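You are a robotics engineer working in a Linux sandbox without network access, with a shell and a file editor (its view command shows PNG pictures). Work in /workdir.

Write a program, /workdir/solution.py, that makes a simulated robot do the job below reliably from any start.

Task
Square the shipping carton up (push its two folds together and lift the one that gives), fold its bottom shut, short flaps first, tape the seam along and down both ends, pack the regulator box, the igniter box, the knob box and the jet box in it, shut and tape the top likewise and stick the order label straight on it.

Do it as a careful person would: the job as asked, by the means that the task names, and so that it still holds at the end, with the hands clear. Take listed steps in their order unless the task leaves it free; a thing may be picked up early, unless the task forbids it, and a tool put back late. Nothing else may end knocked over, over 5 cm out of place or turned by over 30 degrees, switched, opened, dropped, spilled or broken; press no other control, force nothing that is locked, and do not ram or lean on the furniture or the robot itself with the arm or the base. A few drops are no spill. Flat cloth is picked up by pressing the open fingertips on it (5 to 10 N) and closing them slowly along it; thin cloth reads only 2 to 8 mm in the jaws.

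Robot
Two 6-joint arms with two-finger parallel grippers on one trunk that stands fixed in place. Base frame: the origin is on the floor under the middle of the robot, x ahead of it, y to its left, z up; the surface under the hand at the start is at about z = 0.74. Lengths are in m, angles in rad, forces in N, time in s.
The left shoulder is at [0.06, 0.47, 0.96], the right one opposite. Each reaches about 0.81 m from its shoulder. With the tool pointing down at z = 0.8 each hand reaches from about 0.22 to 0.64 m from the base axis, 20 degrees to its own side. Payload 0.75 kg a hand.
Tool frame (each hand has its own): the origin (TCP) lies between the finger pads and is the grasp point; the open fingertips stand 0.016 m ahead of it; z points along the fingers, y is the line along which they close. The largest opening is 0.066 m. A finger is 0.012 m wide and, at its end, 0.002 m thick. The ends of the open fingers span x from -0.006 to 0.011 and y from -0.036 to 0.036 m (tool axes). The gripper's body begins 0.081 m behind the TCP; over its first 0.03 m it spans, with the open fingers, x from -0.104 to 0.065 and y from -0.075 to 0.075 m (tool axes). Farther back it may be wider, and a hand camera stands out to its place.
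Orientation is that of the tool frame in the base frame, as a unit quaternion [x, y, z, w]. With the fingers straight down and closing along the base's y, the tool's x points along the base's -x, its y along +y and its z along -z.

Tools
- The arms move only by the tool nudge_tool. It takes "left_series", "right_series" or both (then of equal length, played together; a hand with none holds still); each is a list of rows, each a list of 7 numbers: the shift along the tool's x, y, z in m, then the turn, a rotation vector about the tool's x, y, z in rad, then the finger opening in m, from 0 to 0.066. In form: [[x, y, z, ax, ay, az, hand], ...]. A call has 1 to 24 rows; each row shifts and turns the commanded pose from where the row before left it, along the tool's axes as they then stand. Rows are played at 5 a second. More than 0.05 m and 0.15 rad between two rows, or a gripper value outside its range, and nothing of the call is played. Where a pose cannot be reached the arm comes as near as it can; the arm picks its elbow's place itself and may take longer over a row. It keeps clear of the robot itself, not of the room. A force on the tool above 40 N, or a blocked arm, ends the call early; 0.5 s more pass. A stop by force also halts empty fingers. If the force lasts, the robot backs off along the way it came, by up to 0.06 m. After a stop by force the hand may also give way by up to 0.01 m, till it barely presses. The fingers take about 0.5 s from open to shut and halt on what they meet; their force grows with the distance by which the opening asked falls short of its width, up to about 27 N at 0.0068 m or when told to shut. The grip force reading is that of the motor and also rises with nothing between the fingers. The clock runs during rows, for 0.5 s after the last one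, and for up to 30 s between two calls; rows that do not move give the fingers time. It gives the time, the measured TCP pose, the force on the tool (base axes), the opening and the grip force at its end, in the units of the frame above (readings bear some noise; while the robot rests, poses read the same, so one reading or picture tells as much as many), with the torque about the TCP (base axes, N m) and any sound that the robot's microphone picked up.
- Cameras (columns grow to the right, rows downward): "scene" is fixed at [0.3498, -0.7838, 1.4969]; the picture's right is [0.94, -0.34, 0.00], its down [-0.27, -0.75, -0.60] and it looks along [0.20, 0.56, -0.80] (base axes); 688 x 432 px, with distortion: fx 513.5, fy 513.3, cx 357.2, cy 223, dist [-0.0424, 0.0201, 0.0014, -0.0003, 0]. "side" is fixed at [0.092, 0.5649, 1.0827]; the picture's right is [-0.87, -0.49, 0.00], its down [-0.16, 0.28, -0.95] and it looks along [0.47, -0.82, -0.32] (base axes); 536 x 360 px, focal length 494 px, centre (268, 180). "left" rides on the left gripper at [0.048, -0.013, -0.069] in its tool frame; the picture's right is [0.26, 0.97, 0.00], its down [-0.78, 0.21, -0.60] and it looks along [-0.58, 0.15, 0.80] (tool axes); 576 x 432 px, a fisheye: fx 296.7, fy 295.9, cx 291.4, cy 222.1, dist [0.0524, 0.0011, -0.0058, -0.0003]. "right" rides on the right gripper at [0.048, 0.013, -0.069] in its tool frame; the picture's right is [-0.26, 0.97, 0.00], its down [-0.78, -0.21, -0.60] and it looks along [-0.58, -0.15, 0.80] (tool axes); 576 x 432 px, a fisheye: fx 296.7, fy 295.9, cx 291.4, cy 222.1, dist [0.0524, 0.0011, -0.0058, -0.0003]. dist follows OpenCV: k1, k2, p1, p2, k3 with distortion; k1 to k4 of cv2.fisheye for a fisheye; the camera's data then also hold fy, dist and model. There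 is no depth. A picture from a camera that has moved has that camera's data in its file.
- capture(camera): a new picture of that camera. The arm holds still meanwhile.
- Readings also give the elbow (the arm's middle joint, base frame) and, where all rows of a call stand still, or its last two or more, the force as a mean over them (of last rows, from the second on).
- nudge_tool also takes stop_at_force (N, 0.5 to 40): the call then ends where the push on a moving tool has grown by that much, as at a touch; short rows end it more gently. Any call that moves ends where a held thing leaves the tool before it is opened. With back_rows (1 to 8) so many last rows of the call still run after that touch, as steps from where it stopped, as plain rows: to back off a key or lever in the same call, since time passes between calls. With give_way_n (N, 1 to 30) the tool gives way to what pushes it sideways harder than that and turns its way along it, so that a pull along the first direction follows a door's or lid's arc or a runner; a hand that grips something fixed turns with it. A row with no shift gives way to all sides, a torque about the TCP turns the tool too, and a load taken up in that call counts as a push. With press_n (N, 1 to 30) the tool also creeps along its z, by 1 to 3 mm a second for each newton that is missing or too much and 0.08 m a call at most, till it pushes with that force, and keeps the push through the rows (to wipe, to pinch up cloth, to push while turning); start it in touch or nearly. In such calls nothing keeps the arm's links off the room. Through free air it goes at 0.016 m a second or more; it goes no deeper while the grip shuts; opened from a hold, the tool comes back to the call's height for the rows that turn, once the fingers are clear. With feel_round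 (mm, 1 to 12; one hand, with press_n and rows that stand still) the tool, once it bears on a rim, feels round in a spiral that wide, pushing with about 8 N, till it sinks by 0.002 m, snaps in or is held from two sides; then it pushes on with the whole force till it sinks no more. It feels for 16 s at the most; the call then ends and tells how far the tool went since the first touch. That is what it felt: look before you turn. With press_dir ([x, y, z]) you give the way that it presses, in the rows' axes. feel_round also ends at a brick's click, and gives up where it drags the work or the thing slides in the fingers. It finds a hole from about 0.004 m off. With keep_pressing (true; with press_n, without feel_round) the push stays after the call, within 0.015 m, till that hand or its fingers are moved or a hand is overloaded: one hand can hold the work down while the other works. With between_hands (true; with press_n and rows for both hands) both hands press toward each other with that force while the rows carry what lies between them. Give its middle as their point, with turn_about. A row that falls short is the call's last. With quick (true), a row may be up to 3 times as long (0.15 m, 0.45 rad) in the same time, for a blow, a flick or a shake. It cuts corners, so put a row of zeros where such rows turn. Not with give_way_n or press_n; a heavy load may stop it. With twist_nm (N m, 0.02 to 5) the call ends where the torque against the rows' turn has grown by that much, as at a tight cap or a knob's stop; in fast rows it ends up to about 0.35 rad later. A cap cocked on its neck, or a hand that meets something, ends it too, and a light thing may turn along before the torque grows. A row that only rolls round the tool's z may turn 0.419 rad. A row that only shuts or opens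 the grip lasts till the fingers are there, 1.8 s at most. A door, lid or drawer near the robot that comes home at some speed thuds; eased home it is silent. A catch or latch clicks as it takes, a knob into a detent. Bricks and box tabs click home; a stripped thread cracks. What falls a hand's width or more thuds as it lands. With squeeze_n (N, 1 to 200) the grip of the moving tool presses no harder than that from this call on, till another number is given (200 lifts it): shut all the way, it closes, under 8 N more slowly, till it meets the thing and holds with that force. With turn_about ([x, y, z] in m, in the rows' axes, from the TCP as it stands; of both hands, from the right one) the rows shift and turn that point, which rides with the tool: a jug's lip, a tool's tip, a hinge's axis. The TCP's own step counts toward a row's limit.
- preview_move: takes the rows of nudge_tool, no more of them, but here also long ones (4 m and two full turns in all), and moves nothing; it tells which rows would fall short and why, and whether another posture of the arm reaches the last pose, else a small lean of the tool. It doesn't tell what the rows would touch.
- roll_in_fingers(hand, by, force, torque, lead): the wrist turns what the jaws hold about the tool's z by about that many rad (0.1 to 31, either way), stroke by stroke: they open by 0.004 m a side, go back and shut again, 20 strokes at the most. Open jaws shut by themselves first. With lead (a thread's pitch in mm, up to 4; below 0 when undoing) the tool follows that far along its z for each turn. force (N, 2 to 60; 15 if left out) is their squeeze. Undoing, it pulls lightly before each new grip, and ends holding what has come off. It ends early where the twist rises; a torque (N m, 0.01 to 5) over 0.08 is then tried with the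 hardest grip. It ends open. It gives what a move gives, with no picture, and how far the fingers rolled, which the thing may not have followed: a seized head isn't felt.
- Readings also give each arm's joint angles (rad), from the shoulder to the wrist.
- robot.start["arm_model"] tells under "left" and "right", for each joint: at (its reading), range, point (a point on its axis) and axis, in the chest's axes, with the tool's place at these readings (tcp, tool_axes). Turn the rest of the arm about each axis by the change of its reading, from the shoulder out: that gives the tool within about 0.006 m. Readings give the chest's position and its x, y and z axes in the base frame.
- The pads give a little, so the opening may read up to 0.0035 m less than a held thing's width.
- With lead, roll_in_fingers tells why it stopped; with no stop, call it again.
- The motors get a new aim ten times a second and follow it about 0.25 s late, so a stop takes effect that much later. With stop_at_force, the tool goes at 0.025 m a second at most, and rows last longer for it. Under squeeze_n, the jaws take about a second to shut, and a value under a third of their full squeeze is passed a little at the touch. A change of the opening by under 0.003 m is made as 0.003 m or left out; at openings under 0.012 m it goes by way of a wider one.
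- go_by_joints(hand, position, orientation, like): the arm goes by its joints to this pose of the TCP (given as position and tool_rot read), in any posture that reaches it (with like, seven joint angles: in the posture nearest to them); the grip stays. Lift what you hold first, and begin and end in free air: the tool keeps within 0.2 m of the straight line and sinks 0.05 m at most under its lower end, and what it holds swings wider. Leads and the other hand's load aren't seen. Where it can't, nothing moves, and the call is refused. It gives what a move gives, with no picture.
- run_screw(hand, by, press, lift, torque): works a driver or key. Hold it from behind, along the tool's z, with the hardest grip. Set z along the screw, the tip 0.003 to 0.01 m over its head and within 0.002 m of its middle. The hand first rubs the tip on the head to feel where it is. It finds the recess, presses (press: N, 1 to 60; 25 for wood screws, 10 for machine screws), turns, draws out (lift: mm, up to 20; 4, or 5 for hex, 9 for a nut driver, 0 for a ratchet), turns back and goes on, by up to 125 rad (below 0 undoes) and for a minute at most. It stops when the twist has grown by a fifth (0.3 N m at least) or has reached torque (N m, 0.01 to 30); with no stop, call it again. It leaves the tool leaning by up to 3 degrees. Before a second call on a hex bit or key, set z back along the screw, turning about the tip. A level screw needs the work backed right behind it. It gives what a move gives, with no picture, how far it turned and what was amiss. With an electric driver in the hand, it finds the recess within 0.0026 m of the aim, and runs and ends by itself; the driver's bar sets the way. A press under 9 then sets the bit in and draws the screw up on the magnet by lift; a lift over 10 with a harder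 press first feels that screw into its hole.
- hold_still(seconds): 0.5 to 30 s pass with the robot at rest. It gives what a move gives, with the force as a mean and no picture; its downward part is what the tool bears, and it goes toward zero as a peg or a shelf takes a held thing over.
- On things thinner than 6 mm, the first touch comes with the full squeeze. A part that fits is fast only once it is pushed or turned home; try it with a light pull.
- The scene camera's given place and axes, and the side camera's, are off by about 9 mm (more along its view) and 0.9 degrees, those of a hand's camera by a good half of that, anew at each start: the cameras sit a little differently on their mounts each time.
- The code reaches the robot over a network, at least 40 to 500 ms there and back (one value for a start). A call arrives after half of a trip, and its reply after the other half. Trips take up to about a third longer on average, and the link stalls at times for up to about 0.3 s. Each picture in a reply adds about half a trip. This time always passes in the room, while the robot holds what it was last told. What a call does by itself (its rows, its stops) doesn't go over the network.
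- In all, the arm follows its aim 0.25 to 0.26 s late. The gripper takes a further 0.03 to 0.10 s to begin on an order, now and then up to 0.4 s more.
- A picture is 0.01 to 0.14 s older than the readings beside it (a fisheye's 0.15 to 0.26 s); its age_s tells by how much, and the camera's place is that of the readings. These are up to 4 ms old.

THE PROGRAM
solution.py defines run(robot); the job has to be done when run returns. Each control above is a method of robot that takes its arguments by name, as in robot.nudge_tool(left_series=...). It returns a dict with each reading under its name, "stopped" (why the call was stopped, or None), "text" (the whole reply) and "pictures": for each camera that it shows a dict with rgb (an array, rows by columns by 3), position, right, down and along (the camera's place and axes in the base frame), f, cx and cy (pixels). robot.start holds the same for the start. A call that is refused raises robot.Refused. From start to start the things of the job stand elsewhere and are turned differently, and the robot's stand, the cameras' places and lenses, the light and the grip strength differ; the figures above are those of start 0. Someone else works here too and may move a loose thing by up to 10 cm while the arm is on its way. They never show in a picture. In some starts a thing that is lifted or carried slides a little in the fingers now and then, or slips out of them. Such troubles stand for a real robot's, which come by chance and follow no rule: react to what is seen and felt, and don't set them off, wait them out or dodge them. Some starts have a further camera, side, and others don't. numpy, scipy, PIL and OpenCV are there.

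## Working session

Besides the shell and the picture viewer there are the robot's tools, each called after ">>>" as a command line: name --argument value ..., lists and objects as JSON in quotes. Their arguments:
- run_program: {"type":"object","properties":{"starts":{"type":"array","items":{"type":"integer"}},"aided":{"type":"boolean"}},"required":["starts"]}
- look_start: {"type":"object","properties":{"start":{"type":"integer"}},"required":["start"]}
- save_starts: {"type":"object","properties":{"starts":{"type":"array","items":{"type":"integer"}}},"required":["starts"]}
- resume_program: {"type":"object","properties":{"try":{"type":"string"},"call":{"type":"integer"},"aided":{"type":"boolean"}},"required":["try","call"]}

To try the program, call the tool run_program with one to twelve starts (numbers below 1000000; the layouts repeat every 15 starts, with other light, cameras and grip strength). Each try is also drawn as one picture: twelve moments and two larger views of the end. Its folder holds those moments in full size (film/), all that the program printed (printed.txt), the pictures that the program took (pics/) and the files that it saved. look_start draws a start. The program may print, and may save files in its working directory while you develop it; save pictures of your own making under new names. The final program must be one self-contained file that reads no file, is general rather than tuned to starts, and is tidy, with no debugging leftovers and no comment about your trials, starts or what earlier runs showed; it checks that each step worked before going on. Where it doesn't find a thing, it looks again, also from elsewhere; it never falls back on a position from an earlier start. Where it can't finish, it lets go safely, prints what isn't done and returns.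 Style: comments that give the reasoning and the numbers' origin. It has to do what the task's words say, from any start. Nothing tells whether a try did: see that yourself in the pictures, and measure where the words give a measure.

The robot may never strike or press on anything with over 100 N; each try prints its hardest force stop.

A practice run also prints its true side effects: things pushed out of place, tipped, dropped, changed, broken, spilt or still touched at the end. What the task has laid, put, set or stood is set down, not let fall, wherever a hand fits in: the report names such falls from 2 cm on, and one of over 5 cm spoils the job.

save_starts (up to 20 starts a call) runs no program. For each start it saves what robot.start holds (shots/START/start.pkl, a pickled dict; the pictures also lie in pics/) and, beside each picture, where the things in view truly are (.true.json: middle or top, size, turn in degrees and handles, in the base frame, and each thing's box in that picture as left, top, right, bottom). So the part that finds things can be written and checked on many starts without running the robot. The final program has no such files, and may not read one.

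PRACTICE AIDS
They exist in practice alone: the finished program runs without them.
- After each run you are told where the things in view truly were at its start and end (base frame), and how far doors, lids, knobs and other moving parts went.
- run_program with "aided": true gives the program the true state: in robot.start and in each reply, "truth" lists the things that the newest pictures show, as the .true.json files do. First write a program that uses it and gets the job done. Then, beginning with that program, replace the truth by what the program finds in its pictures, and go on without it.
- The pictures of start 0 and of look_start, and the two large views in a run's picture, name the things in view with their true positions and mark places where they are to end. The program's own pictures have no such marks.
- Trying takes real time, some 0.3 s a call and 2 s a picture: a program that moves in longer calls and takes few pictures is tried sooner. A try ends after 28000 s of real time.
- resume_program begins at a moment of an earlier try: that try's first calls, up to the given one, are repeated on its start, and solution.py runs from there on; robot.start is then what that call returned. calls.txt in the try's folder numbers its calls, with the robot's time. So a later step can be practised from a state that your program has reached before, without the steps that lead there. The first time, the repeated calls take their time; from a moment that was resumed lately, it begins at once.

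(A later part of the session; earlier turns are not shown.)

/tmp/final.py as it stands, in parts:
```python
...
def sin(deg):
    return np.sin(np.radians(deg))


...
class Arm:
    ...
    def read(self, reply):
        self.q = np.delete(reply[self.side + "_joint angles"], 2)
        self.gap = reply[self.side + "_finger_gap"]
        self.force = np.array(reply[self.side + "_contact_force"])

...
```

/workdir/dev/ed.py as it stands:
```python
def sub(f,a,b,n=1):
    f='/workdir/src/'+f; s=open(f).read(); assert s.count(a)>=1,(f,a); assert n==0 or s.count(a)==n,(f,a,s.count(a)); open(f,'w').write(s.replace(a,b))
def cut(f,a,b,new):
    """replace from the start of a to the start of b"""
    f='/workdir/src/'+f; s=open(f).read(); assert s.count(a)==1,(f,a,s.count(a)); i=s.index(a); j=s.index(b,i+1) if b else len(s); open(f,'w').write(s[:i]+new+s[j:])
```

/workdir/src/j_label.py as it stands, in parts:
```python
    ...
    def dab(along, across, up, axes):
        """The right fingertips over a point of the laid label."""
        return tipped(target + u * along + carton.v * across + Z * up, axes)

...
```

```bash
cd /workdir && ls && wc -l src/*.py && cat dev/strip && cat dev/cfg && grep -n "options.append((abs(sin(roll))" -A4 src/j_label.py
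```

```text
__pycache__
dev
pics
runs
shots
solution.py
src
start0
   173 src/a_head.py
   320 src/b_vision.py
   149 src/c_models.py
   409 src/d_motion.py
   167 src/e_survey.py
   285 src/f_erect.py
   162 src/g_flaps.py
   335 src/h_tape.py
   300 src/i_boxes.py
    77 src/j_label.py
    60 src/y_run.py
  2437 total
#!/usr/bin/env python3
"""build the final solution.py: the sources without their debug lines"""
import glob,re,ast,collections,sys
lines=[l for f in sorted(glob.glob('/workdir/src/[a-y]_*.py')) for l in open(f).read().split('\n')[:-1]+['',''] if not l.rstrip().endswith('#D')]
s=re.sub(r'\n{4,}','\n\n\n','\n'.join(lines)).rstrip()+'\n'
out=sys.argv[1] if len(sys.argv)>1 else '/workdir/solution.py'
open(out,'w').write(s)
tree=ast.parse(s); words=collections.Counter(re.findall(r'[A-Za-z_]\w*',re.sub(r'#.*|"""(?:.|\n)*?"""','',s)))
for n in ast.walk(tree):
    if isinstance(n,(ast.FunctionDef,ast.ClassDef)) and words[n.name]<2 and n.name not in('run',): print('unused',n.name)
    if isinstance(n,ast.Attribute) and isinstance(n.ctx,ast.Store) and words[n.attr]<2: print('unused attr',n.attr)
    if isinstance(n,ast.FunctionDef):
        st={x.id for x in ast.walk(n) if isinstance(x,ast.Name) and isinstance(x.ctx,ast.Store)}|{a.arg for a in n.args.args}
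        ld={x.id for x in ast.walk(n) if isinstance(x,ast.Name) and isinstance(x.ctx,ast.Load)}
        for k in st-ld-{'_','self'}: print('unused local',n.name,k)
for n in tree.body:
    for x in ast.walk(n) if isinstance(n,ast.Assign) else ():
        if isinstance(x,ast.Name) and isinstance(x.ctx,ast.Store) and words[x.id]<2: print('unused const',x.id)
    if isinstance(n,(ast.Import,ast.ImportFrom)):
        for a in n.names:
            if words[a.asname or a.name]<2: print('unused import',a.name)
L=s.split('\n'); print(len(L),'lines;',sum(len(l)>120 for l in L),'over 120;',sum(len(l)>130 for l in L),'over 130; debug words:',re.findall(r'\blog\((?!rgb)|RESUME|truth|pickle|\.state\(|#D',s))
#!/bin/bash
# cfg RESUME LAST [extra files]
cd /workdir; echo "RESUME, LAST = $1, $2  #D" > /tmp/cfg.py; shift; shift; dev/build /tmp/cfg.py "$@"
33:        options.append((abs(sin(roll)), [dab(0.06, -0.05, 0.14, R), dab(0.04, 0.022, 0, R), dab(-0.05, 0.022, 0, R)], R))
34-    pressing, options = rig.approach(right, options, 0), []
35-    for how in product((0, -15, 15, -30, -45, -60), (1, -1)):
36-        room = min(clearance(hand_balls(pose, 0.03)[:len(BODY)], rig.faces(label)) for pose in taking(*how))
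37-        options.append((abs(how[0]) / 100 + 100 * max(0, 0.015 - room), taking(*how) + laying(*how), how))
```

```bash
cd /workdir && cat > /tmp/e.py <<'EOF'
exec(open('/workdir/dev/ed.py').read())
sub('j_label.py',"""        options.append((abs(sin(roll)), [dab(0.06, -0.05, 0.14, R), dab(0.04, 0.022, 0, R), dab(-0.05, 0.022, 0, R)], R))
""","""        way = [dab(0.06, -0.05, 0.14, R), dab(0.04, 0.022, 0, R), dab(-0.05, 0.022, 0, R)]
        options.append((abs(sin(roll)), way, R))
""")
EOF
python3 /tmp/e.py; cat src/j_label.py; dev/strip /tmp/final.py; dev/cfg None 99 dev/all.py; python3 -c "import ast;ast.parse(open('solution.py').read())"; wc -l solution.py
```

```text
# ---------------------------------------------------------------- the label

def label_pose(point, course, pitch, side):
    """The left fingertips at a point, one over the other, pointing along a heading and down by 'pitch'."""
    return tipped(point, frame(heading(course) * cos(pitch) - Z * sin(pitch), Z * side))


def stick_label(rig):
    """Pinch the end that sticks out of the feeder, and lay the label beside the seam, parallel to it."""
    carton, label, (left, right) = rig.things["carton"], rig.things["label"], rig.arms
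    sight(rig, left, label)
    target, u = carton.at(0, 0.044), -carton.t   # the middle of the far long flap

    def taking(slant, side):
        a = label.axes[:, 0]
        end = label_pose(label.centre - a * (LABEL_HALF[0] - 0.016) - Z * 0.002, label.pose[2] + slant, 15, side)
        # The fingers take 16 mm of its free end, and peel it up and outward off its backing.
        return [offset(end, Z * 0.08, 0.06), offset(end, -Z * 0.007, 0.05), end,
                offset(end, Z * 0.03 - a * 0.03), offset(end, Z * 0.13 - a * 0.06)]

    def laying(slant, side):
        # The label droops by 30 degrees, so its far end lands first; the hand then draws it out flat.
        return [label_pose(target - u * back + Z * up, bearing(u) + slant, 22, side)
                for up, back in ((0.11, 0.026), (0.05, 0.026), (0.025, 0.036), (0.008, 0.04))]

    def dab(along, across, up, axes):
        """The right fingertips over a point of the laid label."""
        return tipped(target + u * along + carton.v * across + Z * up, axes)

    options = []
    for roll in (0, -30, 30, 180, 150, -150):
        R = frame(-Z + carton.v * 0.6 - u * 0.15, turn(Z, roll) @ u)   # leaning away from the left hand
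        way = [dab(0.06, -0.05, 0.14, R), dab(0.04, 0.022, 0, R), dab(-0.05, 0.022, 0, R)]
        options.append((abs(sin(roll)), way, R))
    pressing, options = rig.approach(right, options, 0), []
    for how in product((0, -15, 15, -30, -45, -60), (1, -1)):
        room = min(clearance(hand_balls(pose, 0.03)[:len(BODY)], rig.faces(label)) for pose in taking(*how))
        options.append((abs(how[0]) / 100 + 100 * max(0, 0.015 - room), taking(*how) + laying(*how), how))
    how = rig.approach(left, options, 0.03)
    log("label", how)  #D
    way = taking(*how)
    rig.go({left: way[1]}, exact=True)
    rig.go({left: way[2]}, 0.008, exact=True)
    rig.jaws({left: 0})
    rig.follow({left: through(way[2:], 0.006)})
    way = laying(*how)
    rig.go({left: way[0]}, exact=True)
    rig.go({left: way[1]}, 0.01, exact=True)
    rig.follow({left: through(way[1:], 0.005)}, [left])
    # The right hand holds the far end down while the left one lets go, and then presses the label on all over.
    rig.go({right: dab(0.04, 0, 0.03, pressing)}, exact=True)
    rig.go({right: dab(0.04, 0, -0.015, pressing)}, 0.005, [right])
    rig.jaws({left: 0.008})
    away = -heading(bearing(u) + how[0])
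    way = [offset(left.aim, away * far + Z * up) for far, up in ((0.02, 0), (0.06, 0.01), (0.12, 0.08))]
    rig.follow({left: through([left.aim] + way, 0.005)})
    for along, across in product((0.04, 0, -0.042), (-0.022, 0.022)):
        way = [offset(right.aim, Z * 0.03), dab(along, across, 0.015, pressing), dab(along, across, -0.015, pressing)]
        rig.follow({right: through([right.aim] + way, 0.008)}, [right])
    rig.shift({right: Z * 0.1})
    rig.state()  #D


def labelled(rig):
    """Whether the label lies on the carton's top. One that sticks over 5 degrees off straight can only be reported."""
    carton, _ = examine(rig, rig.things["carton"])
    stuck = Thing("label", "paper", label_shape, [*carton.at(0, 0.044)[:2], carton.pose[2]], carton.at()[2])
    eyes = stuck.centre + [[-0.06, 0.06, 0.22], [-0.12, -0.02, 0.24]]
    shots = (rig.view(rig.left, eye, stuck.centre) for eye in eyes)
    if not any(locate([shot], stuck) for shot in shots) or np.linalg.norm(stuck.centre - carton.at()) > 0.1:
        return False
    askew = abs(wrap(stuck.pose[2] - carton.pose[2], 180))
    log("askew", askew)  #D
    if askew > 5:
        print(f"Not done: the label is {askew:.0f} degrees off straight, and it cannot be lifted again.")
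    return True


unused local taping_spot _rig
2344 lines; 0 over 120; 0 over 130; debug words: []
2467 solution.py
```

>>> run_program --starts '[30,44,46,47,48,49,50,51,52,53,54,60]' --aided true

```text
start 30: the program ran to its end; ended at 1532 s after 720 calls; force stops 0; side effects: none; picture: runs/111_start30/film.png
truly, at the start (base frame, m): shipping carton middle [0.57, -0.259, 0.742], turned -93.0 degrees; regulator box middle [0.443, 0.027, 0.759], turned 161.0 degrees; shipping carton inside top [0.526, -0.256, 0.828], turned -93.0 degrees; igniter box middle [0.352, 0.095, 0.755], turned -6.0 degrees; knob box middle [0.566, -0.071, 0.759], turned -98.0 degrees; jet box middle [0.452, 0.194, 0.753], turned 140.0 degrees; order label middle [0.542, 0.068, 0.815], turned -92.0 degrees; shipping carton left bottom flap middle [0.482, -0.219, 0.749], turned to 0.0 degrees (shut 90.0, open 0.0); shipping carton front bottom flap middle [0.476, -0.254, 0.742], turned to 0.0 degrees (shut 90.0, open 0.0); shipping carton back bottom flap middle [0.467, -0.423, 0.752], turned to 0.0 degrees (shut 90.0, open 0.0); label feeder middle [0.568, 0.068, 0.777], turned -92.0 degrees; shipping carton left wall middle [0.572, -0.224, 0.749], turned to 2.0 degrees (shut 90.0, open 0.0); shipping carton right bottom flap middle [0.469, -0.459, 0.745], turned to -0.0 degrees (shut 90.0, open 0.0); shipping carton back wall middle [0.561, -0.428, 0.752], turned to 178.0 degrees (shut 90.0, open 0.0); brass thumb nut middle [0.354, 0.393, 0.761], turned -90.0 degrees; shipping carton right wall middle [0.559, -0.464, 0.745], turned to 2.0 degrees (shut 90.0, open 0.0)
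truly, at the end (base frame, m): shipping carton middle [0.44, -0.008, 0.792], turned -37.0 degrees; regulator box middle [0.439, -0.116, 0.766], turned -127.0 degrees; shipping carton inside top [0.388, -0.077, 0.748], turned -37.0 degrees; igniter box middle [0.44, -0.115, 0.8], turned 53.0 degrees; knob box middle [0.381, -0.07, 0.764], turned -36.0 degrees; jet box middle [0.384, -0.073, 0.796], turned -36.0 degrees; order label middle [0.413, -0.042, 0.845], turned -128.0 degrees; rack post middle [0.539, 0.393, 0.806], turned -90.0 degrees; brass thumb nut middle [0.354, 0.393, 0.761], turned -90.0 degrees
truly, parts that move: shipping carton left bottom flap turns from 90 (shut) to 0 (open) degrees: 0 at the start, 0 to 153.8 on the way, 89.7 at the end; shipping carton front bottom flap turns from 90 (shut) to 0 (open) degrees: 0 at the start, -1.8 to 90.3 on the way, 90 at the end; shipping carton back bottom flap turns from 90 (shut) to 0 (open) degrees: 0 at the start, -1.6 to 90.3 on the way, 90 at the end; shipping carton left wall turns from 90 (shut) to 0 (open) degrees: 2 at the start, 2 to 135 on the way, 87.9 at the end; shipping carton right bottom flap turns from 90 (shut) to 0 (open) degrees: -0 at the start, -0 to 158.1 on the way, 89.7 at the end; shipping carton back wall turns from 90 (shut) to 0 (open) degrees: 178 at the start, 45 to 178 on the way, 92.1 at the end; shipping carton right wall turns from 90 (shut) to 0 (open) degrees: 2 at the start, 2 to 135 on the way, 87.9 at the end; shipping carton right top flap turns from 90 (shut) to 0 (open) degrees: -0 at the start, -0 to 105.4 on the way, 90 at the end

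start 44: the program ran to its end; ended at 1573 s after 625 calls; force stops 0; side effects: none; picture: runs/111_start44/film.png
truly, at the start (base frame, m): shipping carton middle [0.428, -0.145, 0.742], turned -71.0 degrees; regulator box middle [0.356, 0.224, 0.759], turned 67.0 degrees; shipping carton inside top [0.386, -0.159, 0.828], turned -71.0 degrees; igniter box middle [0.318, 0.096, 0.755], turned 166.0 degrees; knob box middle [0.45, 0.053, 0.759], turned -161.0 degrees; jet box middle [0.475, 0.161, 0.753], turned -37.0 degrees; order label middle [0.576, 0.143, 0.815], turned -98.0 degrees; shipping carton left bottom flap middle [0.331, -0.14, 0.749], turned to 0.0 degrees (shut 90.0, open 0.0); shipping carton front bottom flap middle [0.339, -0.175, 0.742], turned to 0.0 degrees (shut 90.0, open 0.0); shipping carton left wall middle [0.417, -0.112, 0.749], turned to 2.0 degrees (shut 90.0, open 0.0); shipping carton back bottom flap middle [0.394, -0.336, 0.752], turned to 0.0 degrees (shut 90.0, open 0.0); shipping carton back wall middle [0.483, -0.306, 0.752], turned to 178.0 degrees (shut 90.0, open 0.0); label feeder middle [0.602, 0.139, 0.777], turned -98.0 degrees; shipping carton right bottom flap middle [0.409, -0.368, 0.745], turned to -0.0 degrees (shut 90.0, open 0.0); rack post middle [0.489, 0.443, 0.806], turned -90.0 degrees; shipping carton left top flap middle [0.502, -0.083, 0.749], turned to 0.0 degrees (shut 90.0, open 0.0)
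truly, at the end (base frame, m): shipping carton middle [0.463, 0.003, 0.792], turned -43.0 degrees; regulator box middle [0.448, -0.102, 0.766], turned 46.0 degrees; shipping carton inside top [0.403, -0.06, 0.748], turned -43.0 degrees; igniter box middle [0.448, -0.103, 0.8], turned -134.0 degrees; knob box middle [0.395, -0.053, 0.764], turned -134.0 degrees; jet box middle [0.399, -0.059, 0.796], turned -43.0 degrees; order label middle [0.435, -0.026, 0.845], turned -133.0 degrees; rack post middle [0.489, 0.493, 0.806], turned -90.0 degrees; rack post middle [0.489, 0.443, 0.806], turned -90.0 degrees; brass thumb nut middle [0.36, 0.493, 0.761], turned -90.0 degrees; brass thumb nut middle [0.416, 0.493, 0.761], turned -90.0 degrees; brass thumb nut middle [0.304, 0.493, 0.761], turned -90.0 degrees; parts board middle [0.399, 0.469, 0.753], turned -90.0 degrees; short burner tube middle [0.39, 0.564, 0.749], turned -89.0 degrees
truly, parts that move: shipping carton left bottom flap turns from 90 (shut) to 0 (open) degrees: 0 at the start, 0 to 155.5 on the way, 89.7 at the end; shipping carton front bottom flap turns from 90 (shut) to 0 (open) degrees: 0 at the start, -2.5 to 90.4 on the way, 90 at the end; shipping carton left wall turns from 90 (shut) to 0 (open) degrees: 2 at the start, 2 to 135 on the way, 87.9 at the end; shipping carton back bottom flap turns from 90 (shut) to 0 (open) degrees: 0 at the start, -1.6 to 90.4 on the way, 90 at the end; shipping carton back wall turns from 90 (shut) to 0 (open) degrees: 178 at the start, 45 to 178 on the way, 92.1 at the end; shipping carton right bottom flap turns from 90 (shut) to 0 (open) degrees: -0 at the start, -0 to 158.4 on the way, 89.7 at the end; shipping carton left top flap turns from 90 (shut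) to 0 (open) degrees: 0 at the start, 0 to 159.1 on the way, 90 at the end; shipping carton front top flap turns from 90 (shut) to 0 (open) degrees: 0 at the start, -53.5 to 90.3 on the way, 90.3 at the end

start 46: the program ran to its end; ended at 1653 s after 660 calls; force stops 0; side effects: none; picture: runs/111_start46/film.png
truly, at the start (base frame, m): shipping carton middle [0.404, -0.049, 0.742], turned -91.0 degrees; regulator box middle [0.357, 0.283, 0.759], turned -21.0 degrees; shipping carton inside top [0.36, -0.048, 0.828], turned -91.0 degrees; igniter box middle [0.485, 0.325, 0.755], turned 178.0 degrees; knob box middle [0.428, 0.171, 0.759], turned 69.0 degrees; jet box middle [0.328, 0.143, 0.753], turned 31.0 degrees; order label middle [0.567, 0.304, 0.815], turned -99.0 degrees; label feeder middle [0.592, 0.3, 0.777], turned -99.0 degrees; shipping carton left bottom flap middle [0.315, -0.011, 0.749], turned to 0.0 degrees (shut 90.0, open 0.0); shipping carton front bottom flap middle [0.311, -0.046, 0.742], turned to 0.0 degrees (shut 90.0, open 0.0); shipping carton left wall middle [0.405, -0.013, 0.749], turned to 2.0 degrees (shut 90.0, open 0.0); shipping carton back bottom flap middle [0.307, -0.216, 0.752], turned to 0.0 degrees (shut 90.0, open 0.0); rack post middle [0.489, 0.543, 0.806], turned -90.0 degrees; shipping carton back wall middle [0.4, -0.218, 0.752], turned to 178.0 degrees (shut 90.0, open 0.0); shipping carton left top flap middle [0.495, -0.016, 0.749], turned to 0.0 degrees (shut 90.0, open 0.0); shipping carton right bottom flap middle [0.31, -0.251, 0.745], turned to -0.0 degrees (shut 90.0, open 0.0)
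truly, at the end (base frame, m): shipping carton middle [0.448, -0.015, 0.792], turned -40.0 degrees; regulator box middle [0.446, -0.12, 0.766], turned 50.0 degrees; shipping carton inside top [0.392, -0.081, 0.748], turned -40.0 degrees; igniter box middle [0.442, -0.124, 0.8], turned -131.0 degrees; knob box middle [0.386, -0.076, 0.764], turned -131.0 degrees; jet box middle [0.393, -0.082, 0.796], turned 139.0 degrees; order label middle [0.423, -0.049, 0.845], turned -131.0 degrees; rack post middle [0.489, 0.543, 0.806], turned -90.0 degrees; rack post middle [0.489, 0.593, 0.806], turned -90.0 degrees; brass thumb nut middle [0.36, 0.593, 0.761], turned -90.0 degrees; brass thumb nut middle [0.416, 0.593, 0.761], turned -90.0 degrees; brass thumb nut middle [0.304, 0.593, 0.761], turned -90.0 degrees
truly, parts that move: shipping carton left bottom flap turns from 90 (shut) to 0 (open) degrees: 0 at the start, 0 to 151.3 on the way, 89.7 at the end; shipping carton front bottom flap turns from 90 (shut) to 0 (open) degrees: 0 at the start, -2.4 to 90.3 on the way, 90 at the end; shipping carton left wall turns from 90 (shut) to 0 (open) degrees: 2 at the start, 2 to 135 on the way, 87.9 at the end; shipping carton back bottom flap turns from 90 (shut) to 0 (open) degrees: 0 at the start, -1.6 to 90.3 on the way, 90 at the end; shipping carton back wall turns from 90 (shut) to 0 (open) degrees: 178 at the start, 45 to 178 on the way, 92.1 at the end; shipping carton left top flap turns from 90 (shut) to 0 (open) degrees: 0 at the start, 0 to 160.4 on the way, 91.7 at the end; shipping carton right bottom flap turns from 90 (shut) to 0 (open) degrees: -0 at the start, -0 to 160.8 on the way, 89.7 at the end; shipping carton front top flap turns from 90 (shut)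 to 0 (open) degrees: 0 at the start, -55.3 to 90.3 on the way, 90.3 at the end

start 47: the program ran to its end; ended at 1391 s after 631 calls; force stops 0; side effects: none; picture: runs/111_start47/film.png
truly, at the start (base frame, m): shipping carton middle [0.454, -0.184, 0.742], turned -90.0 degrees; regulator box middle [0.328, 0.07, 0.759], turned 77.0 degrees; shipping carton inside top [0.409, -0.184, 0.828], turned -90.0 degrees; igniter box middle [0.388, 0.163, 0.755], turned 3.0 degrees; knob box middle [0.499, -0.021, 0.759], turned -141.0 degrees; jet box middle [0.477, 0.196, 0.753], turned -156.0 degrees; order label middle [0.574, 0.092, 0.815], turned -90.0 degrees; shipping carton back wall middle [0.454, -0.353, 0.752], turned to 178.0 degrees (shut 90.0, open 0.0); shipping carton back bottom flap middle [0.36, -0.353, 0.752], turned to 0.0 degrees (shut 90.0, open 0.0); shipping carton left wall middle [0.454, -0.148, 0.749], turned to 2.0 degrees (shut 90.0, open 0.0); shipping carton back top flap middle [0.548, -0.353, 0.752], turned to 0.0 degrees (shut 90.0, open 0.0); shipping carton right wall middle [0.454, -0.389, 0.745], turned to 2.0 degrees (shut 90.0, open 0.0); shipping carton front bottom flap middle [0.36, -0.184, 0.742], turned to 0.0 degrees (shut 90.0, open 0.0); shipping carton front top flap middle [0.548, -0.184, 0.742], turned to 0.0 degrees (shut 90.0, open 0.0); shipping carton left bottom flap middle [0.364, -0.148, 0.749], turned to 0.0 degrees (shut 90.0, open 0.0); shipping carton right bottom flap middle [0.364, -0.389, 0.745], turned to -0.0 degrees (shut 90.0, open 0.0)
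truly, at the end (base frame, m): shipping carton middle [0.464, -0.003, 0.792], turned -43.0 degrees; regulator box middle [0.452, -0.111, 0.766], turned -133.0 degrees; shipping carton inside top [0.405, -0.067, 0.748], turned -43.0 degrees; igniter box middle [0.451, -0.112, 0.8], turned -133.0 degrees; knob box middle [0.394, -0.058, 0.765], turned -131.0 degrees; jet box middle [0.397, -0.062, 0.796], turned -41.0 degrees; order label middle [0.43, -0.036, 0.845], turned -133.0 degrees; rack post middle [0.489, 0.443, 0.806], turned -90.0 degrees; rack post middle [0.489, 0.393, 0.806], turned -90.0 degrees; brass thumb nut middle [0.36, 0.443, 0.761], turned -90.0 degrees; brass thumb nut middle [0.416, 0.443, 0.761], turned -90.0 degrees; brass thumb nut middle [0.304, 0.443, 0.761], turned -90.0 degrees; short burner tube middle [0.39, 0.514, 0.749], turned -89.0 degrees
truly, parts that move: shipping carton back wall turns from 90 (shut) to 0 (open) degrees: 178 at the start, 45 to 178 on the way, 92.1 at the end; shipping carton back bottom flap turns from 90 (shut) to 0 (open) degrees: 0 at the start, -2 to 90.4 on the way, 90 at the end; shipping carton left wall turns from 90 (shut) to 0 (open) degrees: 2 at the start, 2 to 135 on the way, 87.9 at the end; shipping carton back top flap turns from 90 (shut) to 0 (open) degrees: 0 at the start, -52.4 to 90.3 on the way, 89.9 at the end; shipping carton right wall turns from 90 (shut) to 0 (open) degrees: 2 at the start, 2 to 135 on the way, 87.9 at the end; shipping carton front bottom flap turns from 90 (shut) to 0 (open) degrees: 0 at the start, -2.5 to 90.3 on the way, 90 at the end; shipping carton front top flap turns from 90 (shut) to 0 (open) degrees: 0 at the start, -51.2 to 90.3 on the way, 90.3 at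 the end; shipping carton left bottom flap turns from 90 (shut) to 0 (open) degrees: 0 at the start, 0 to 157 on the way, 89.7 at the end

start 48: the program ran to its end; ended at 1310 s after 607 calls; force stops 0; side effects: none; picture: runs/111_start48/film.png
truly, at the start (base frame, m): shipping carton middle [0.454, -0.134, 0.742], turned -90.0 degrees; regulator box middle [0.306, 0.097, 0.759], turned -164.0 degrees; shipping carton inside top [0.409, -0.134, 0.828], turned -90.0 degrees; igniter box middle [0.399, 0.242, 0.755], turned -28.0 degrees; knob box middle [0.455, 0.037, 0.759], turned 141.0 degrees; jet box middle [0.523, 0.246, 0.753], turned -146.0 degrees; order label middle [0.574, 0.142, 0.815], turned -90.0 degrees; shipping carton left bottom flap middle [0.364, -0.098, 0.749], turned to 0.0 degrees (shut 90.0, open 0.0); shipping carton front bottom flap middle [0.36, -0.134, 0.742], turned to 0.0 degrees (shut 90.0, open 0.0); shipping carton left wall middle [0.454, -0.098, 0.749], turned to 2.0 degrees (shut 90.0, open 0.0); shipping carton back bottom flap middle [0.36, -0.303, 0.752], turned to 0.0 degrees (shut 90.0, open 0.0); shipping carton left top flap middle [0.544, -0.098, 0.749], turned to 0.0 degrees (shut 90.0, open 0.0); shipping carton right bottom flap middle [0.364, -0.339, 0.745], turned to -0.0 degrees (shut 90.0, open 0.0); shipping carton back wall middle [0.454, -0.303, 0.752], turned to 178.0 degrees (shut 90.0, open 0.0); shipping carton front top flap middle [0.548, -0.134, 0.742], turned to 0.0 degrees (shut 90.0, open 0.0); label feeder middle [0.6, 0.141, 0.777], turned -90.0 degrees
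truly, at the end (base frame, m): shipping carton middle [0.293, -0.174, 0.876], turned -24.0 degrees; regulator box middle [0.31, 0.176, 0.759], turned 1.0 degrees; shipping carton inside top [0.328, -0.095, 0.921], turned -24.0 degrees; igniter box middle [0.399, 0.242, 0.755], turned -28.0 degrees; knob box middle [0.457, 0.18, 0.759], turned -149.0 degrees; jet box middle [0.519, 0.242, 0.753], turned -89.0 degrees; order label middle [0.574, 0.142, 0.815], turned -90.0 degrees; rack post middle [0.489, 0.493, 0.806], turned -90.0 degrees; rack post middle [0.489, 0.443, 0.806], turned -90.0 degrees; brass thumb nut middle [0.36, 0.493, 0.761], turned -90.0 degrees; brass thumb nut middle [0.416, 0.493, 0.761], turned -90.0 degrees; brass thumb nut middle [0.304, 0.493, 0.761], turned -90.0 degrees; parts board middle [0.399, 0.469, 0.753], turned -90.0 degrees; short burner tube middle [0.39, 0.564, 0.749], turned -89.0 degrees
truly, parts that move: shipping carton left bottom flap turns from 90 (shut) to 0 (open) degrees: 0 at the start, 0 to 156.6 on the way, 90.4 at the end; shipping carton front bottom flap turns from 90 (shut) to 0 (open) degrees: 0 at the start, -2.6 to 90.4 on the way, 90.2 at the end; shipping carton left wall turns from 90 (shut) to 0 (open) degrees: 2 at the start, 2 to 135 on the way, 87.7 at the end; shipping carton back bottom flap turns from 90 (shut) to 0 (open) degrees: 0 at the start, -0.9 to 90.6 on the way, 90.3 at the end; shipping carton left top flap turns from 90 (shut) to 0 (open) degrees: 0 at the start, 0 to 0 on the way, -0 at the end; shipping carton right bottom flap turns from 90 (shut) to 0 (open) degrees: -0 at the start, -0 to 159 on the way, 91.2 at the end; shipping carton back wall turns from 90 (shut) to 0 (open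) degrees: 178 at the start, 45 to 178 on the way, 92.3 at the end; shipping carton front top flap turns from 90 (shut) to 0 (open) degrees: 0 at the start, -4 to 1.5 on the way, 0.9 at the end
Mishap with the tape gun: stopped in row 10 (right hand): the held thing left the tool; the commanded pose is now the measured one
Mishap in 'shut and tape the bottom': stopped in row 9 (right hand): the arm was blocked; the commanded pose is now the measured one
again: shut and tape the bottom
Mishap in 'shut and tape the bottom': the carton has slid from under the hand
again: shut and tape the bottom
Mishap in 'turn the carton over': the left hand cannot reach
again: turn the carton over
Mishap in 'turn the carton over': the left hand cannot reach
again: turn the carton over
Mishap in 'turn the carton over': the left hand cannot reach
again: turn the carton over
Mishap in 'turn the carton over': the left hand cannot reach
again: turn the carton over
Mishap in 'turn the carton over': the left hand cannot reach
again: turn the carton over
Mishap in 'turn the carton over': the left hand cannot reach
again: turn the carton over
Mishap in 'turn the carton over': the left hand cannot reach
again: turn the carton over
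Mishap in 'turn the carton over': the left hand cannot reach
again: turn the carton over
Gave up: it did not work in 8 attempts. Not done: turn the carton over; place it for packing; open its top wide; pack the regulator box; pack the igniter box; pack the knob box; pack the jet box; place it for taping again; fold the short top flaps; shut and tape the top; stick the label on; put the tape gun back

start 49: the program ran to its end; ended at 1388 s after 629 calls; force stops 0; side effects: none; picture: runs/111_start49/film.png
truly, at the start (base frame, m): shipping carton middle [0.504, -0.134, 0.742], turned -90.0 degrees; regulator box middle [0.425, 0.059, 0.759], turned 41.0 degrees; shipping carton inside top [0.459, -0.134, 0.828], turned -90.0 degrees; igniter box middle [0.354, 0.223, 0.755], turned -17.0 degrees; knob box middle [0.532, 0.149, 0.759], turned 177.0 degrees; jet box middle [0.513, 0.256, 0.753], turned 31.0 degrees; order label middle [0.624, 0.142, 0.815], turned -90.0 degrees; short burner tube middle [0.44, 0.624, 0.749], turned -90.0 degrees; shipping carton left bottom flap middle [0.414, -0.098, 0.749], turned to 0.0 degrees (shut 90.0, open 0.0); shipping carton front bottom flap middle [0.41, -0.134, 0.742], turned to 0.0 degrees (shut 90.0, open 0.0); short burner tube middle [0.44, 0.564, 0.749], turned -89.0 degrees; brass thumb nut middle [0.354, 0.493, 0.761], turned -90.0 degrees; shipping carton left wall middle [0.504, -0.098, 0.749], turned to 2.0 degrees (shut 90.0, open 0.0); brass thumb nut middle [0.41, 0.493, 0.761], turned -90.0 degrees; shipping carton back bottom flap middle [0.41, -0.303, 0.752], turned to 0.0 degrees (shut 90.0, open 0.0); brass thumb nut middle [0.466, 0.493, 0.761], turned -90.0 degrees
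truly, at the end (base frame, m): shipping carton middle [0.451, -0.013, 0.792], turned -44.0 degrees; regulator box middle [0.438, -0.117, 0.766], turned -134.0 degrees; shipping carton inside top [0.391, -0.075, 0.748], turned -44.0 degrees; igniter box middle [0.441, -0.118, 0.8], turned 46.0 degrees; knob box middle [0.383, -0.069, 0.764], turned 136.0 degrees; jet box middle [0.39, -0.073, 0.796], turned -44.0 degrees; order label middle [0.421, -0.042, 0.845], turned -135.0 degrees; rack post middle [0.539, 0.493, 0.806], turned -90.0 degrees; brass thumb nut middle [0.354, 0.493, 0.761], turned -90.0 degrees; rack post middle [0.539, 0.443, 0.806], turned -90.0 degrees; brass thumb nut middle [0.41, 0.493, 0.761], turned -90.0 degrees; brass thumb nut middle [0.466, 0.493, 0.761], turned -90.0 degrees
truly, parts that move: shipping carton left bottom flap turns from 90 (shut) to 0 (open) degrees: 0 at the start, 0 to 164.4 on the way, 89.7 at the end; shipping carton front bottom flap turns from 90 (shut) to 0 (open) degrees: 0 at the start, -2.6 to 90.3 on the way, 90 at the end; shipping carton left wall turns from 90 (shut) to 0 (open) degrees: 2 at the start, 2 to 135 on the way, 88.2 at the end; shipping carton back bottom flap turns from 90 (shut) to 0 (open) degrees: 0 at the start, -1.5 to 90.4 on the way, 90 at the end; shipping carton back wall turns from 90 (shut) to 0 (open) degrees: 178 at the start, 45 to 178 on the way, 91.8 at the end; shipping carton left top flap turns from 90 (shut) to 0 (open) degrees: 0 at the start, 0 to 155.9 on the way, 90 at the end; shipping carton front top flap turns from 90 (shut) to 0 (open) degrees: 0 at the start, -53.3 to 90.3 on the way, 90.3 at the end; shipping carton back top flap turns from 90 (shut) to 0 (open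) degrees: 0 at the start, -52.1 to 90.3 on the way, 89.6 at the end
Mishap in 'shut and tape the bottom': stopped in row 5 (right hand): the held thing left the tool; the commanded pose is now the measured one

start 50: the program ran to its end; ended at 1497 s after 651 calls; force stops 1, the hardest at 40 N; side effects: none; picture: runs/111_start50/film.png
truly, at the start (base frame, m): shipping carton middle [0.454, -0.184, 0.742], turned -90.0 degrees; regulator box middle [0.425, 0.032, 0.759], turned -42.0 degrees; shipping carton inside top [0.409, -0.184, 0.828], turned -90.0 degrees; igniter box middle [0.352, 0.157, 0.755], turned -135.0 degrees; knob box middle [0.549, -0.023, 0.759], turned -32.0 degrees; jet box middle [0.491, 0.134, 0.753], turned -14.0 degrees; order label middle [0.574, 0.092, 0.815], turned -90.0 degrees; shipping carton left bottom flap middle [0.364, -0.148, 0.749], turned to 0.0 degrees (shut 90.0, open 0.0); shipping carton front bottom flap middle [0.36, -0.184, 0.742], turned to 0.0 degrees (shut 90.0, open 0.0); shipping carton left wall middle [0.454, -0.148, 0.749], turned to 2.0 degrees (shut 90.0, open 0.0); shipping carton back bottom flap middle [0.36, -0.353, 0.752], turned to 0.0 degrees (shut 90.0, open 0.0); shipping carton left top flap middle [0.544, -0.148, 0.749], turned to 0.0 degrees (shut 90.0, open 0.0); label feeder middle [0.6, 0.091, 0.777], turned -90.0 degrees; shipping carton back wall middle [0.454, -0.353, 0.752], turned to 178.0 degrees (shut 90.0, open 0.0); shipping carton front top flap middle [0.548, -0.184, 0.742], turned to 0.0 degrees (shut 90.0, open 0.0); shipping carton right bottom flap middle [0.364, -0.389, 0.745], turned to -0.0 degrees (shut 90.0, open 0.0)
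truly, at the end (base frame, m): shipping carton middle [0.458, -0.009, 0.792], turned -36.0 degrees; regulator box middle [0.462, -0.11, 0.766], turned 53.0 degrees; shipping carton inside top [0.408, -0.079, 0.748], turned -36.0 degrees; igniter box middle [0.462, -0.112, 0.8], turned 54.0 degrees; knob box middle [0.4, -0.07, 0.764], turned -36.0 degrees; jet box middle [0.403, -0.074, 0.796], turned 145.0 degrees; order label middle [0.431, -0.041, 0.845], turned -129.0 degrees; rack post middle [0.489, 0.443, 0.806], turned -90.0 degrees; rack post middle [0.489, 0.393, 0.806], turned -90.0 degrees; brass thumb nut middle [0.36, 0.443, 0.761], turned -90.0 degrees; brass thumb nut middle [0.416, 0.443, 0.761], turned -90.0 degrees; brass thumb nut middle [0.304, 0.443, 0.761], turned -90.0 degrees; short burner tube middle [0.39, 0.514, 0.749], turned -89.0 degrees
truly, parts that move: shipping carton left bottom flap turns from 90 (shut) to 0 (open) degrees: 0 at the start, 0 to 155.5 on the way, 89.7 at the end; shipping carton front bottom flap turns from 90 (shut) to 0 (open) degrees: 0 at the start, -2.4 to 90.3 on the way, 90 at the end; shipping carton left wall turns from 90 (shut) to 0 (open) degrees: 2 at the start, 2 to 135 on the way, 89.9 at the end; shipping carton back bottom flap turns from 90 (shut) to 0 (open) degrees: 0 at the start, -1.5 to 90.3 on the way, 90 at the end; shipping carton left top flap turns from 90 (shut) to 0 (open) degrees: 0 at the start, 0 to 158.2 on the way, 90 at the end; shipping carton back wall turns from 90 (shut) to 0 (open) degrees: 178 at the start, 45 to 178 on the way, 90.1 at the end; shipping carton front top flap turns from 90 (shut) to 0 (open) degrees: 0 at the start, -54.6 to 90.3 on the way, 90.3 at the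 end; shipping carton right bottom flap turns from 90 (shut) to 0 (open) degrees: -0 at the start, -0 to 157.7 on the way, 89.7 at the end

start 51: the program ran to its end; ended at 1524 s after 628 calls; force stops 0; side effects: none; picture: runs/111_start51/film.png
truly, at the start (base frame, m): shipping carton middle [0.428, -0.135, 0.742], turned -68.0 degrees; regulator box middle [0.438, 0.262, 0.759], turned -101.0 degrees; shipping carton inside top [0.387, -0.152, 0.828], turned -68.0 degrees; igniter box middle [0.347, 0.1, 0.755], turned 65.0 degrees; knob box middle [0.448, 0.065, 0.759], turned -110.0 degrees; jet box middle [0.336, 0.271, 0.753], turned -14.0 degrees; order label middle [0.603, 0.1, 0.815], turned -96.0 degrees; label feeder middle [0.629, 0.097, 0.777], turned -96.0 degrees; shipping carton left bottom flap middle [0.331, -0.137, 0.749], turned to 0.0 degrees (shut 90.0, open 0.0); shipping carton left top flap middle [0.498, -0.069, 0.749], turned to 0.0 degrees (shut 90.0, open 0.0); shipping carton front bottom flap middle [0.341, -0.171, 0.742], turned to 0.0 degrees (shut 90.0, open 0.0); shipping carton left wall middle [0.415, -0.103, 0.749], turned to 2.0 degrees (shut 90.0, open 0.0); rack post middle [0.489, 0.443, 0.806], turned -90.0 degrees; shipping carton front top flap middle [0.515, -0.1, 0.742], turned to 0.0 degrees (shut 90.0, open 0.0); shipping carton back bottom flap middle [0.405, -0.328, 0.752], turned to 0.0 degrees (shut 90.0, open 0.0); shipping carton back wall middle [0.492, -0.293, 0.752], turned to 178.0 degrees (shut 90.0, open 0.0)
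truly, at the end (base frame, m): shipping carton middle [0.439, -0.009, 0.792], turned -38.0 degrees; regulator box middle [0.439, -0.116, 0.766], turned 52.0 degrees; shipping carton inside top [0.386, -0.077, 0.748], turned -38.0 degrees; igniter box middle [0.44, -0.117, 0.8], turned 52.0 degrees; knob box middle [0.38, -0.072, 0.764], turned -37.0 degrees; jet box middle [0.381, -0.072, 0.796], turned 145.0 degrees; order label middle [0.414, -0.042, 0.845], turned -128.0 degrees; rack post middle [0.489, 0.493, 0.806], turned -90.0 degrees; rack post middle [0.489, 0.443, 0.806], turned -90.0 degrees; brass thumb nut middle [0.36, 0.493, 0.761], turned -90.0 degrees; brass thumb nut middle [0.416, 0.493, 0.761], turned -90.0 degrees; brass thumb nut middle [0.304, 0.493, 0.761], turned -90.0 degrees; parts board middle [0.399, 0.469, 0.753], turned -90.0 degrees; short burner tube middle [0.39, 0.564, 0.749], turned -89.0 degrees
truly, parts that move: shipping carton left bottom flap turns from 90 (shut) to 0 (open) degrees: 0 at the start, 0 to 161.1 on the way, 89.7 at the end; shipping carton left top flap turns from 90 (shut) to 0 (open) degrees: 0 at the start, 0 to 157.5 on the way, 90.1 at the end; shipping carton front bottom flap turns from 90 (shut) to 0 (open) degrees: 0 at the start, -2.5 to 90.3 on the way, 90 at the end; shipping carton left wall turns from 90 (shut) to 0 (open) degrees: 2 at the start, 2 to 135 on the way, 87.9 at the end; shipping carton front top flap turns from 90 (shut) to 0 (open) degrees: 0 at the start, -53.8 to 90.3 on the way, 90.3 at the end; shipping carton back bottom flap turns from 90 (shut) to 0 (open) degrees: 0 at the start, -1.5 to 90.4 on the way, 90 at the end; shipping carton back wall turns from 90 (shut) to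 0 (open) degrees: 178 at the start, 45 to 178 on the way, 92.1 at the end; shipping carton right bottom flap turns from 90 (shut) to 0 (open) degrees: -0 at the start, -0 to 163.4 on the way, 89.7 at the end

start 52: the program ran to its end; ended at 1540 s after 703 calls; force stops 0; side effects: none; picture: runs/111_start52/film.png
truly, at the start (base frame, m): shipping carton middle [0.454, -0.084, 0.742], turned -90.0 degrees; regulator box middle [0.336, 0.142, 0.759], turned 29.0 degrees; shipping carton inside top [0.409, -0.084, 0.828], turned -90.0 degrees; igniter box middle [0.348, 0.297, 0.755], turned -43.0 degrees; knob box middle [0.536, 0.083, 0.759], turned -76.0 degrees; jet box middle [0.483, 0.19, 0.753], turned -76.0 degrees; order label middle [0.574, 0.192, 0.815], turned -90.0 degrees; shipping carton left bottom flap middle [0.364, -0.048, 0.749], turned to 0.0 degrees (shut 90.0, open 0.0); shipping carton front bottom flap middle [0.36, -0.084, 0.742], turned to 0.0 degrees (shut 90.0, open 0.0); shipping carton left wall middle [0.454, -0.048, 0.749], turned to 2.0 degrees (shut 90.0, open 0.0); shipping carton back bottom flap middle [0.36, -0.253, 0.752], turned to 0.0 degrees (shut 90.0, open 0.0); shipping carton right bottom flap middle [0.364, -0.289, 0.745], turned to -0.0 degrees (shut 90.0, open 0.0); shipping carton back wall middle [0.454, -0.253, 0.752], turned to 178.0 degrees (shut 90.0, open 0.0); label feeder middle [0.6, 0.191, 0.777], turned -90.0 degrees; shipping carton left top flap middle [0.544, -0.048, 0.749], turned to 0.0 degrees (shut 90.0, open 0.0); shipping carton right wall middle [0.454, -0.289, 0.745], turned to 2.0 degrees (shut 90.0, open 0.0)
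truly, at the end (base frame, m): shipping carton middle [0.439, -0.011, 0.792], turned -40.0 degrees; regulator box middle [0.432, -0.117, 0.766], turned 51.0 degrees; shipping carton inside top [0.384, -0.078, 0.748], turned -40.0 degrees; igniter box middle [0.431, -0.119, 0.8], turned -130.0 degrees; knob box middle [0.378, -0.071, 0.762], turned -129.0 degrees; jet box middle [0.375, -0.073, 0.794], turned -39.0 degrees; order label middle [0.41, -0.042, 0.845], turned -130.0 degrees; rack post middle [0.489, 0.493, 0.806], turned -90.0 degrees; rack post middle [0.489, 0.543, 0.806], turned -90.0 degrees; brass thumb nut middle [0.36, 0.543, 0.761], turned -90.0 degrees; brass thumb nut middle [0.416, 0.543, 0.761], turned -90.0 degrees; brass thumb nut middle [0.304, 0.543, 0.761], turned -90.0 degrees; parts board middle [0.399, 0.519, 0.753], turned -90.0 degrees
truly, parts that move: shipping carton left bottom flap turns from 90 (shut) to 0 (open) degrees: 0 at the start, 0 to 158.4 on the way, 89.7 at the end; shipping carton front bottom flap turns from 90 (shut) to 0 (open) degrees: 0 at the start, -2.7 to 90.4 on the way, 90 at the end; shipping carton left wall turns from 90 (shut) to 0 (open) degrees: 2 at the start, 2 to 135 on the way, 90.1 at the end; shipping carton back bottom flap turns from 90 (shut) to 0 (open) degrees: 0 at the start, -0.8 to 90.5 on the way, 90 at the end; shipping carton right bottom flap turns from 90 (shut) to 0 (open) degrees: -0 at the start, -0 to 163.5 on the way, 89.7 at the end; shipping carton back wall turns from 90 (shut) to 0 (open) degrees: 178 at the start, 45 to 178 on the way, 89.9 at the end; shipping carton left top flap turns from 90 (shut) to 0 (open) degrees: 0 at the start, 0 to 160.5 on the way, 90 at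 the end; shipping carton right wall turns from 90 (shut) to 0 (open) degrees: 2 at the start, 2 to 135 on the way, 90.1 at the end
Mishap in 'shut and tape the bottom': the gun is not over the seam
again: shut and tape the bottom

start 53: the program ran to its end; ended at 1319 s after 593 calls; force stops 0; side effects: none; picture: runs/111_start53/film.png
truly, at the start (base frame, m): shipping carton middle [0.439, -0.166, 0.742], turned -84.0 degrees; regulator box middle [0.401, 0.112, 0.759], turned -75.0 degrees; shipping carton inside top [0.395, -0.171, 0.828], turned -84.0 degrees; igniter box middle [0.501, 0.209, 0.755], turned 177.0 degrees; knob box middle [0.501, 0.091, 0.759], turned -97.0 degrees; jet box middle [0.434, 0.291, 0.753], turned -87.0 degrees; order label middle [0.668, 0.168, 0.815], turned -108.0 degrees; shipping carton left bottom flap middle [0.346, -0.14, 0.749], turned to 0.0 degrees (shut 90.0, open 0.0); shipping carton front bottom flap middle [0.346, -0.176, 0.742], turned to 0.0 degrees (shut 90.0, open 0.0); shipping carton left wall middle [0.436, -0.132, 0.749], turned to 2.0 degrees (shut 90.0, open 0.0); shipping carton left top flap middle [0.525, -0.123, 0.749], turned to 0.0 degrees (shut 90.0, open 0.0); shipping carton back bottom flap middle [0.363, -0.345, 0.752], turned to 0.0 degrees (shut 90.0, open 0.0); shipping carton front top flap middle [0.532, -0.157, 0.742], turned to 0.0 degrees (shut 90.0, open 0.0); shipping carton back wall middle [0.456, -0.336, 0.752], turned to 178.0 degrees (shut 90.0, open 0.0); shipping carton right bottom flap middle [0.37, -0.379, 0.745], turned to -0.0 degrees (shut 90.0, open 0.0); shipping carton right wall middle [0.459, -0.371, 0.745], turned to 2.0 degrees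 (shut 90.0, open 0.0)
truly, at the end (base frame, m): shipping carton middle [0.44, -0.009, 0.792], turned -40.0 degrees; regulator box middle [0.438, -0.117, 0.766], turned 50.0 degrees; shipping carton inside top [0.385, -0.076, 0.748], turned -40.0 degrees; igniter box middle [0.432, -0.117, 0.8], turned -131.0 degrees; knob box middle [0.375, -0.071, 0.764], turned -41.0 degrees; jet box middle [0.384, -0.076, 0.796], turned 139.0 degrees; order label middle [0.414, -0.042, 0.845], turned -130.0 degrees; rack post middle [0.539, 0.493, 0.806], turned -90.0 degrees; brass thumb nut middle [0.41, 0.493, 0.761], turned -90.0 degrees; rack post middle [0.539, 0.443, 0.806], turned -90.0 degrees; brass thumb nut middle [0.466, 0.493, 0.761], turned -90.0 degrees
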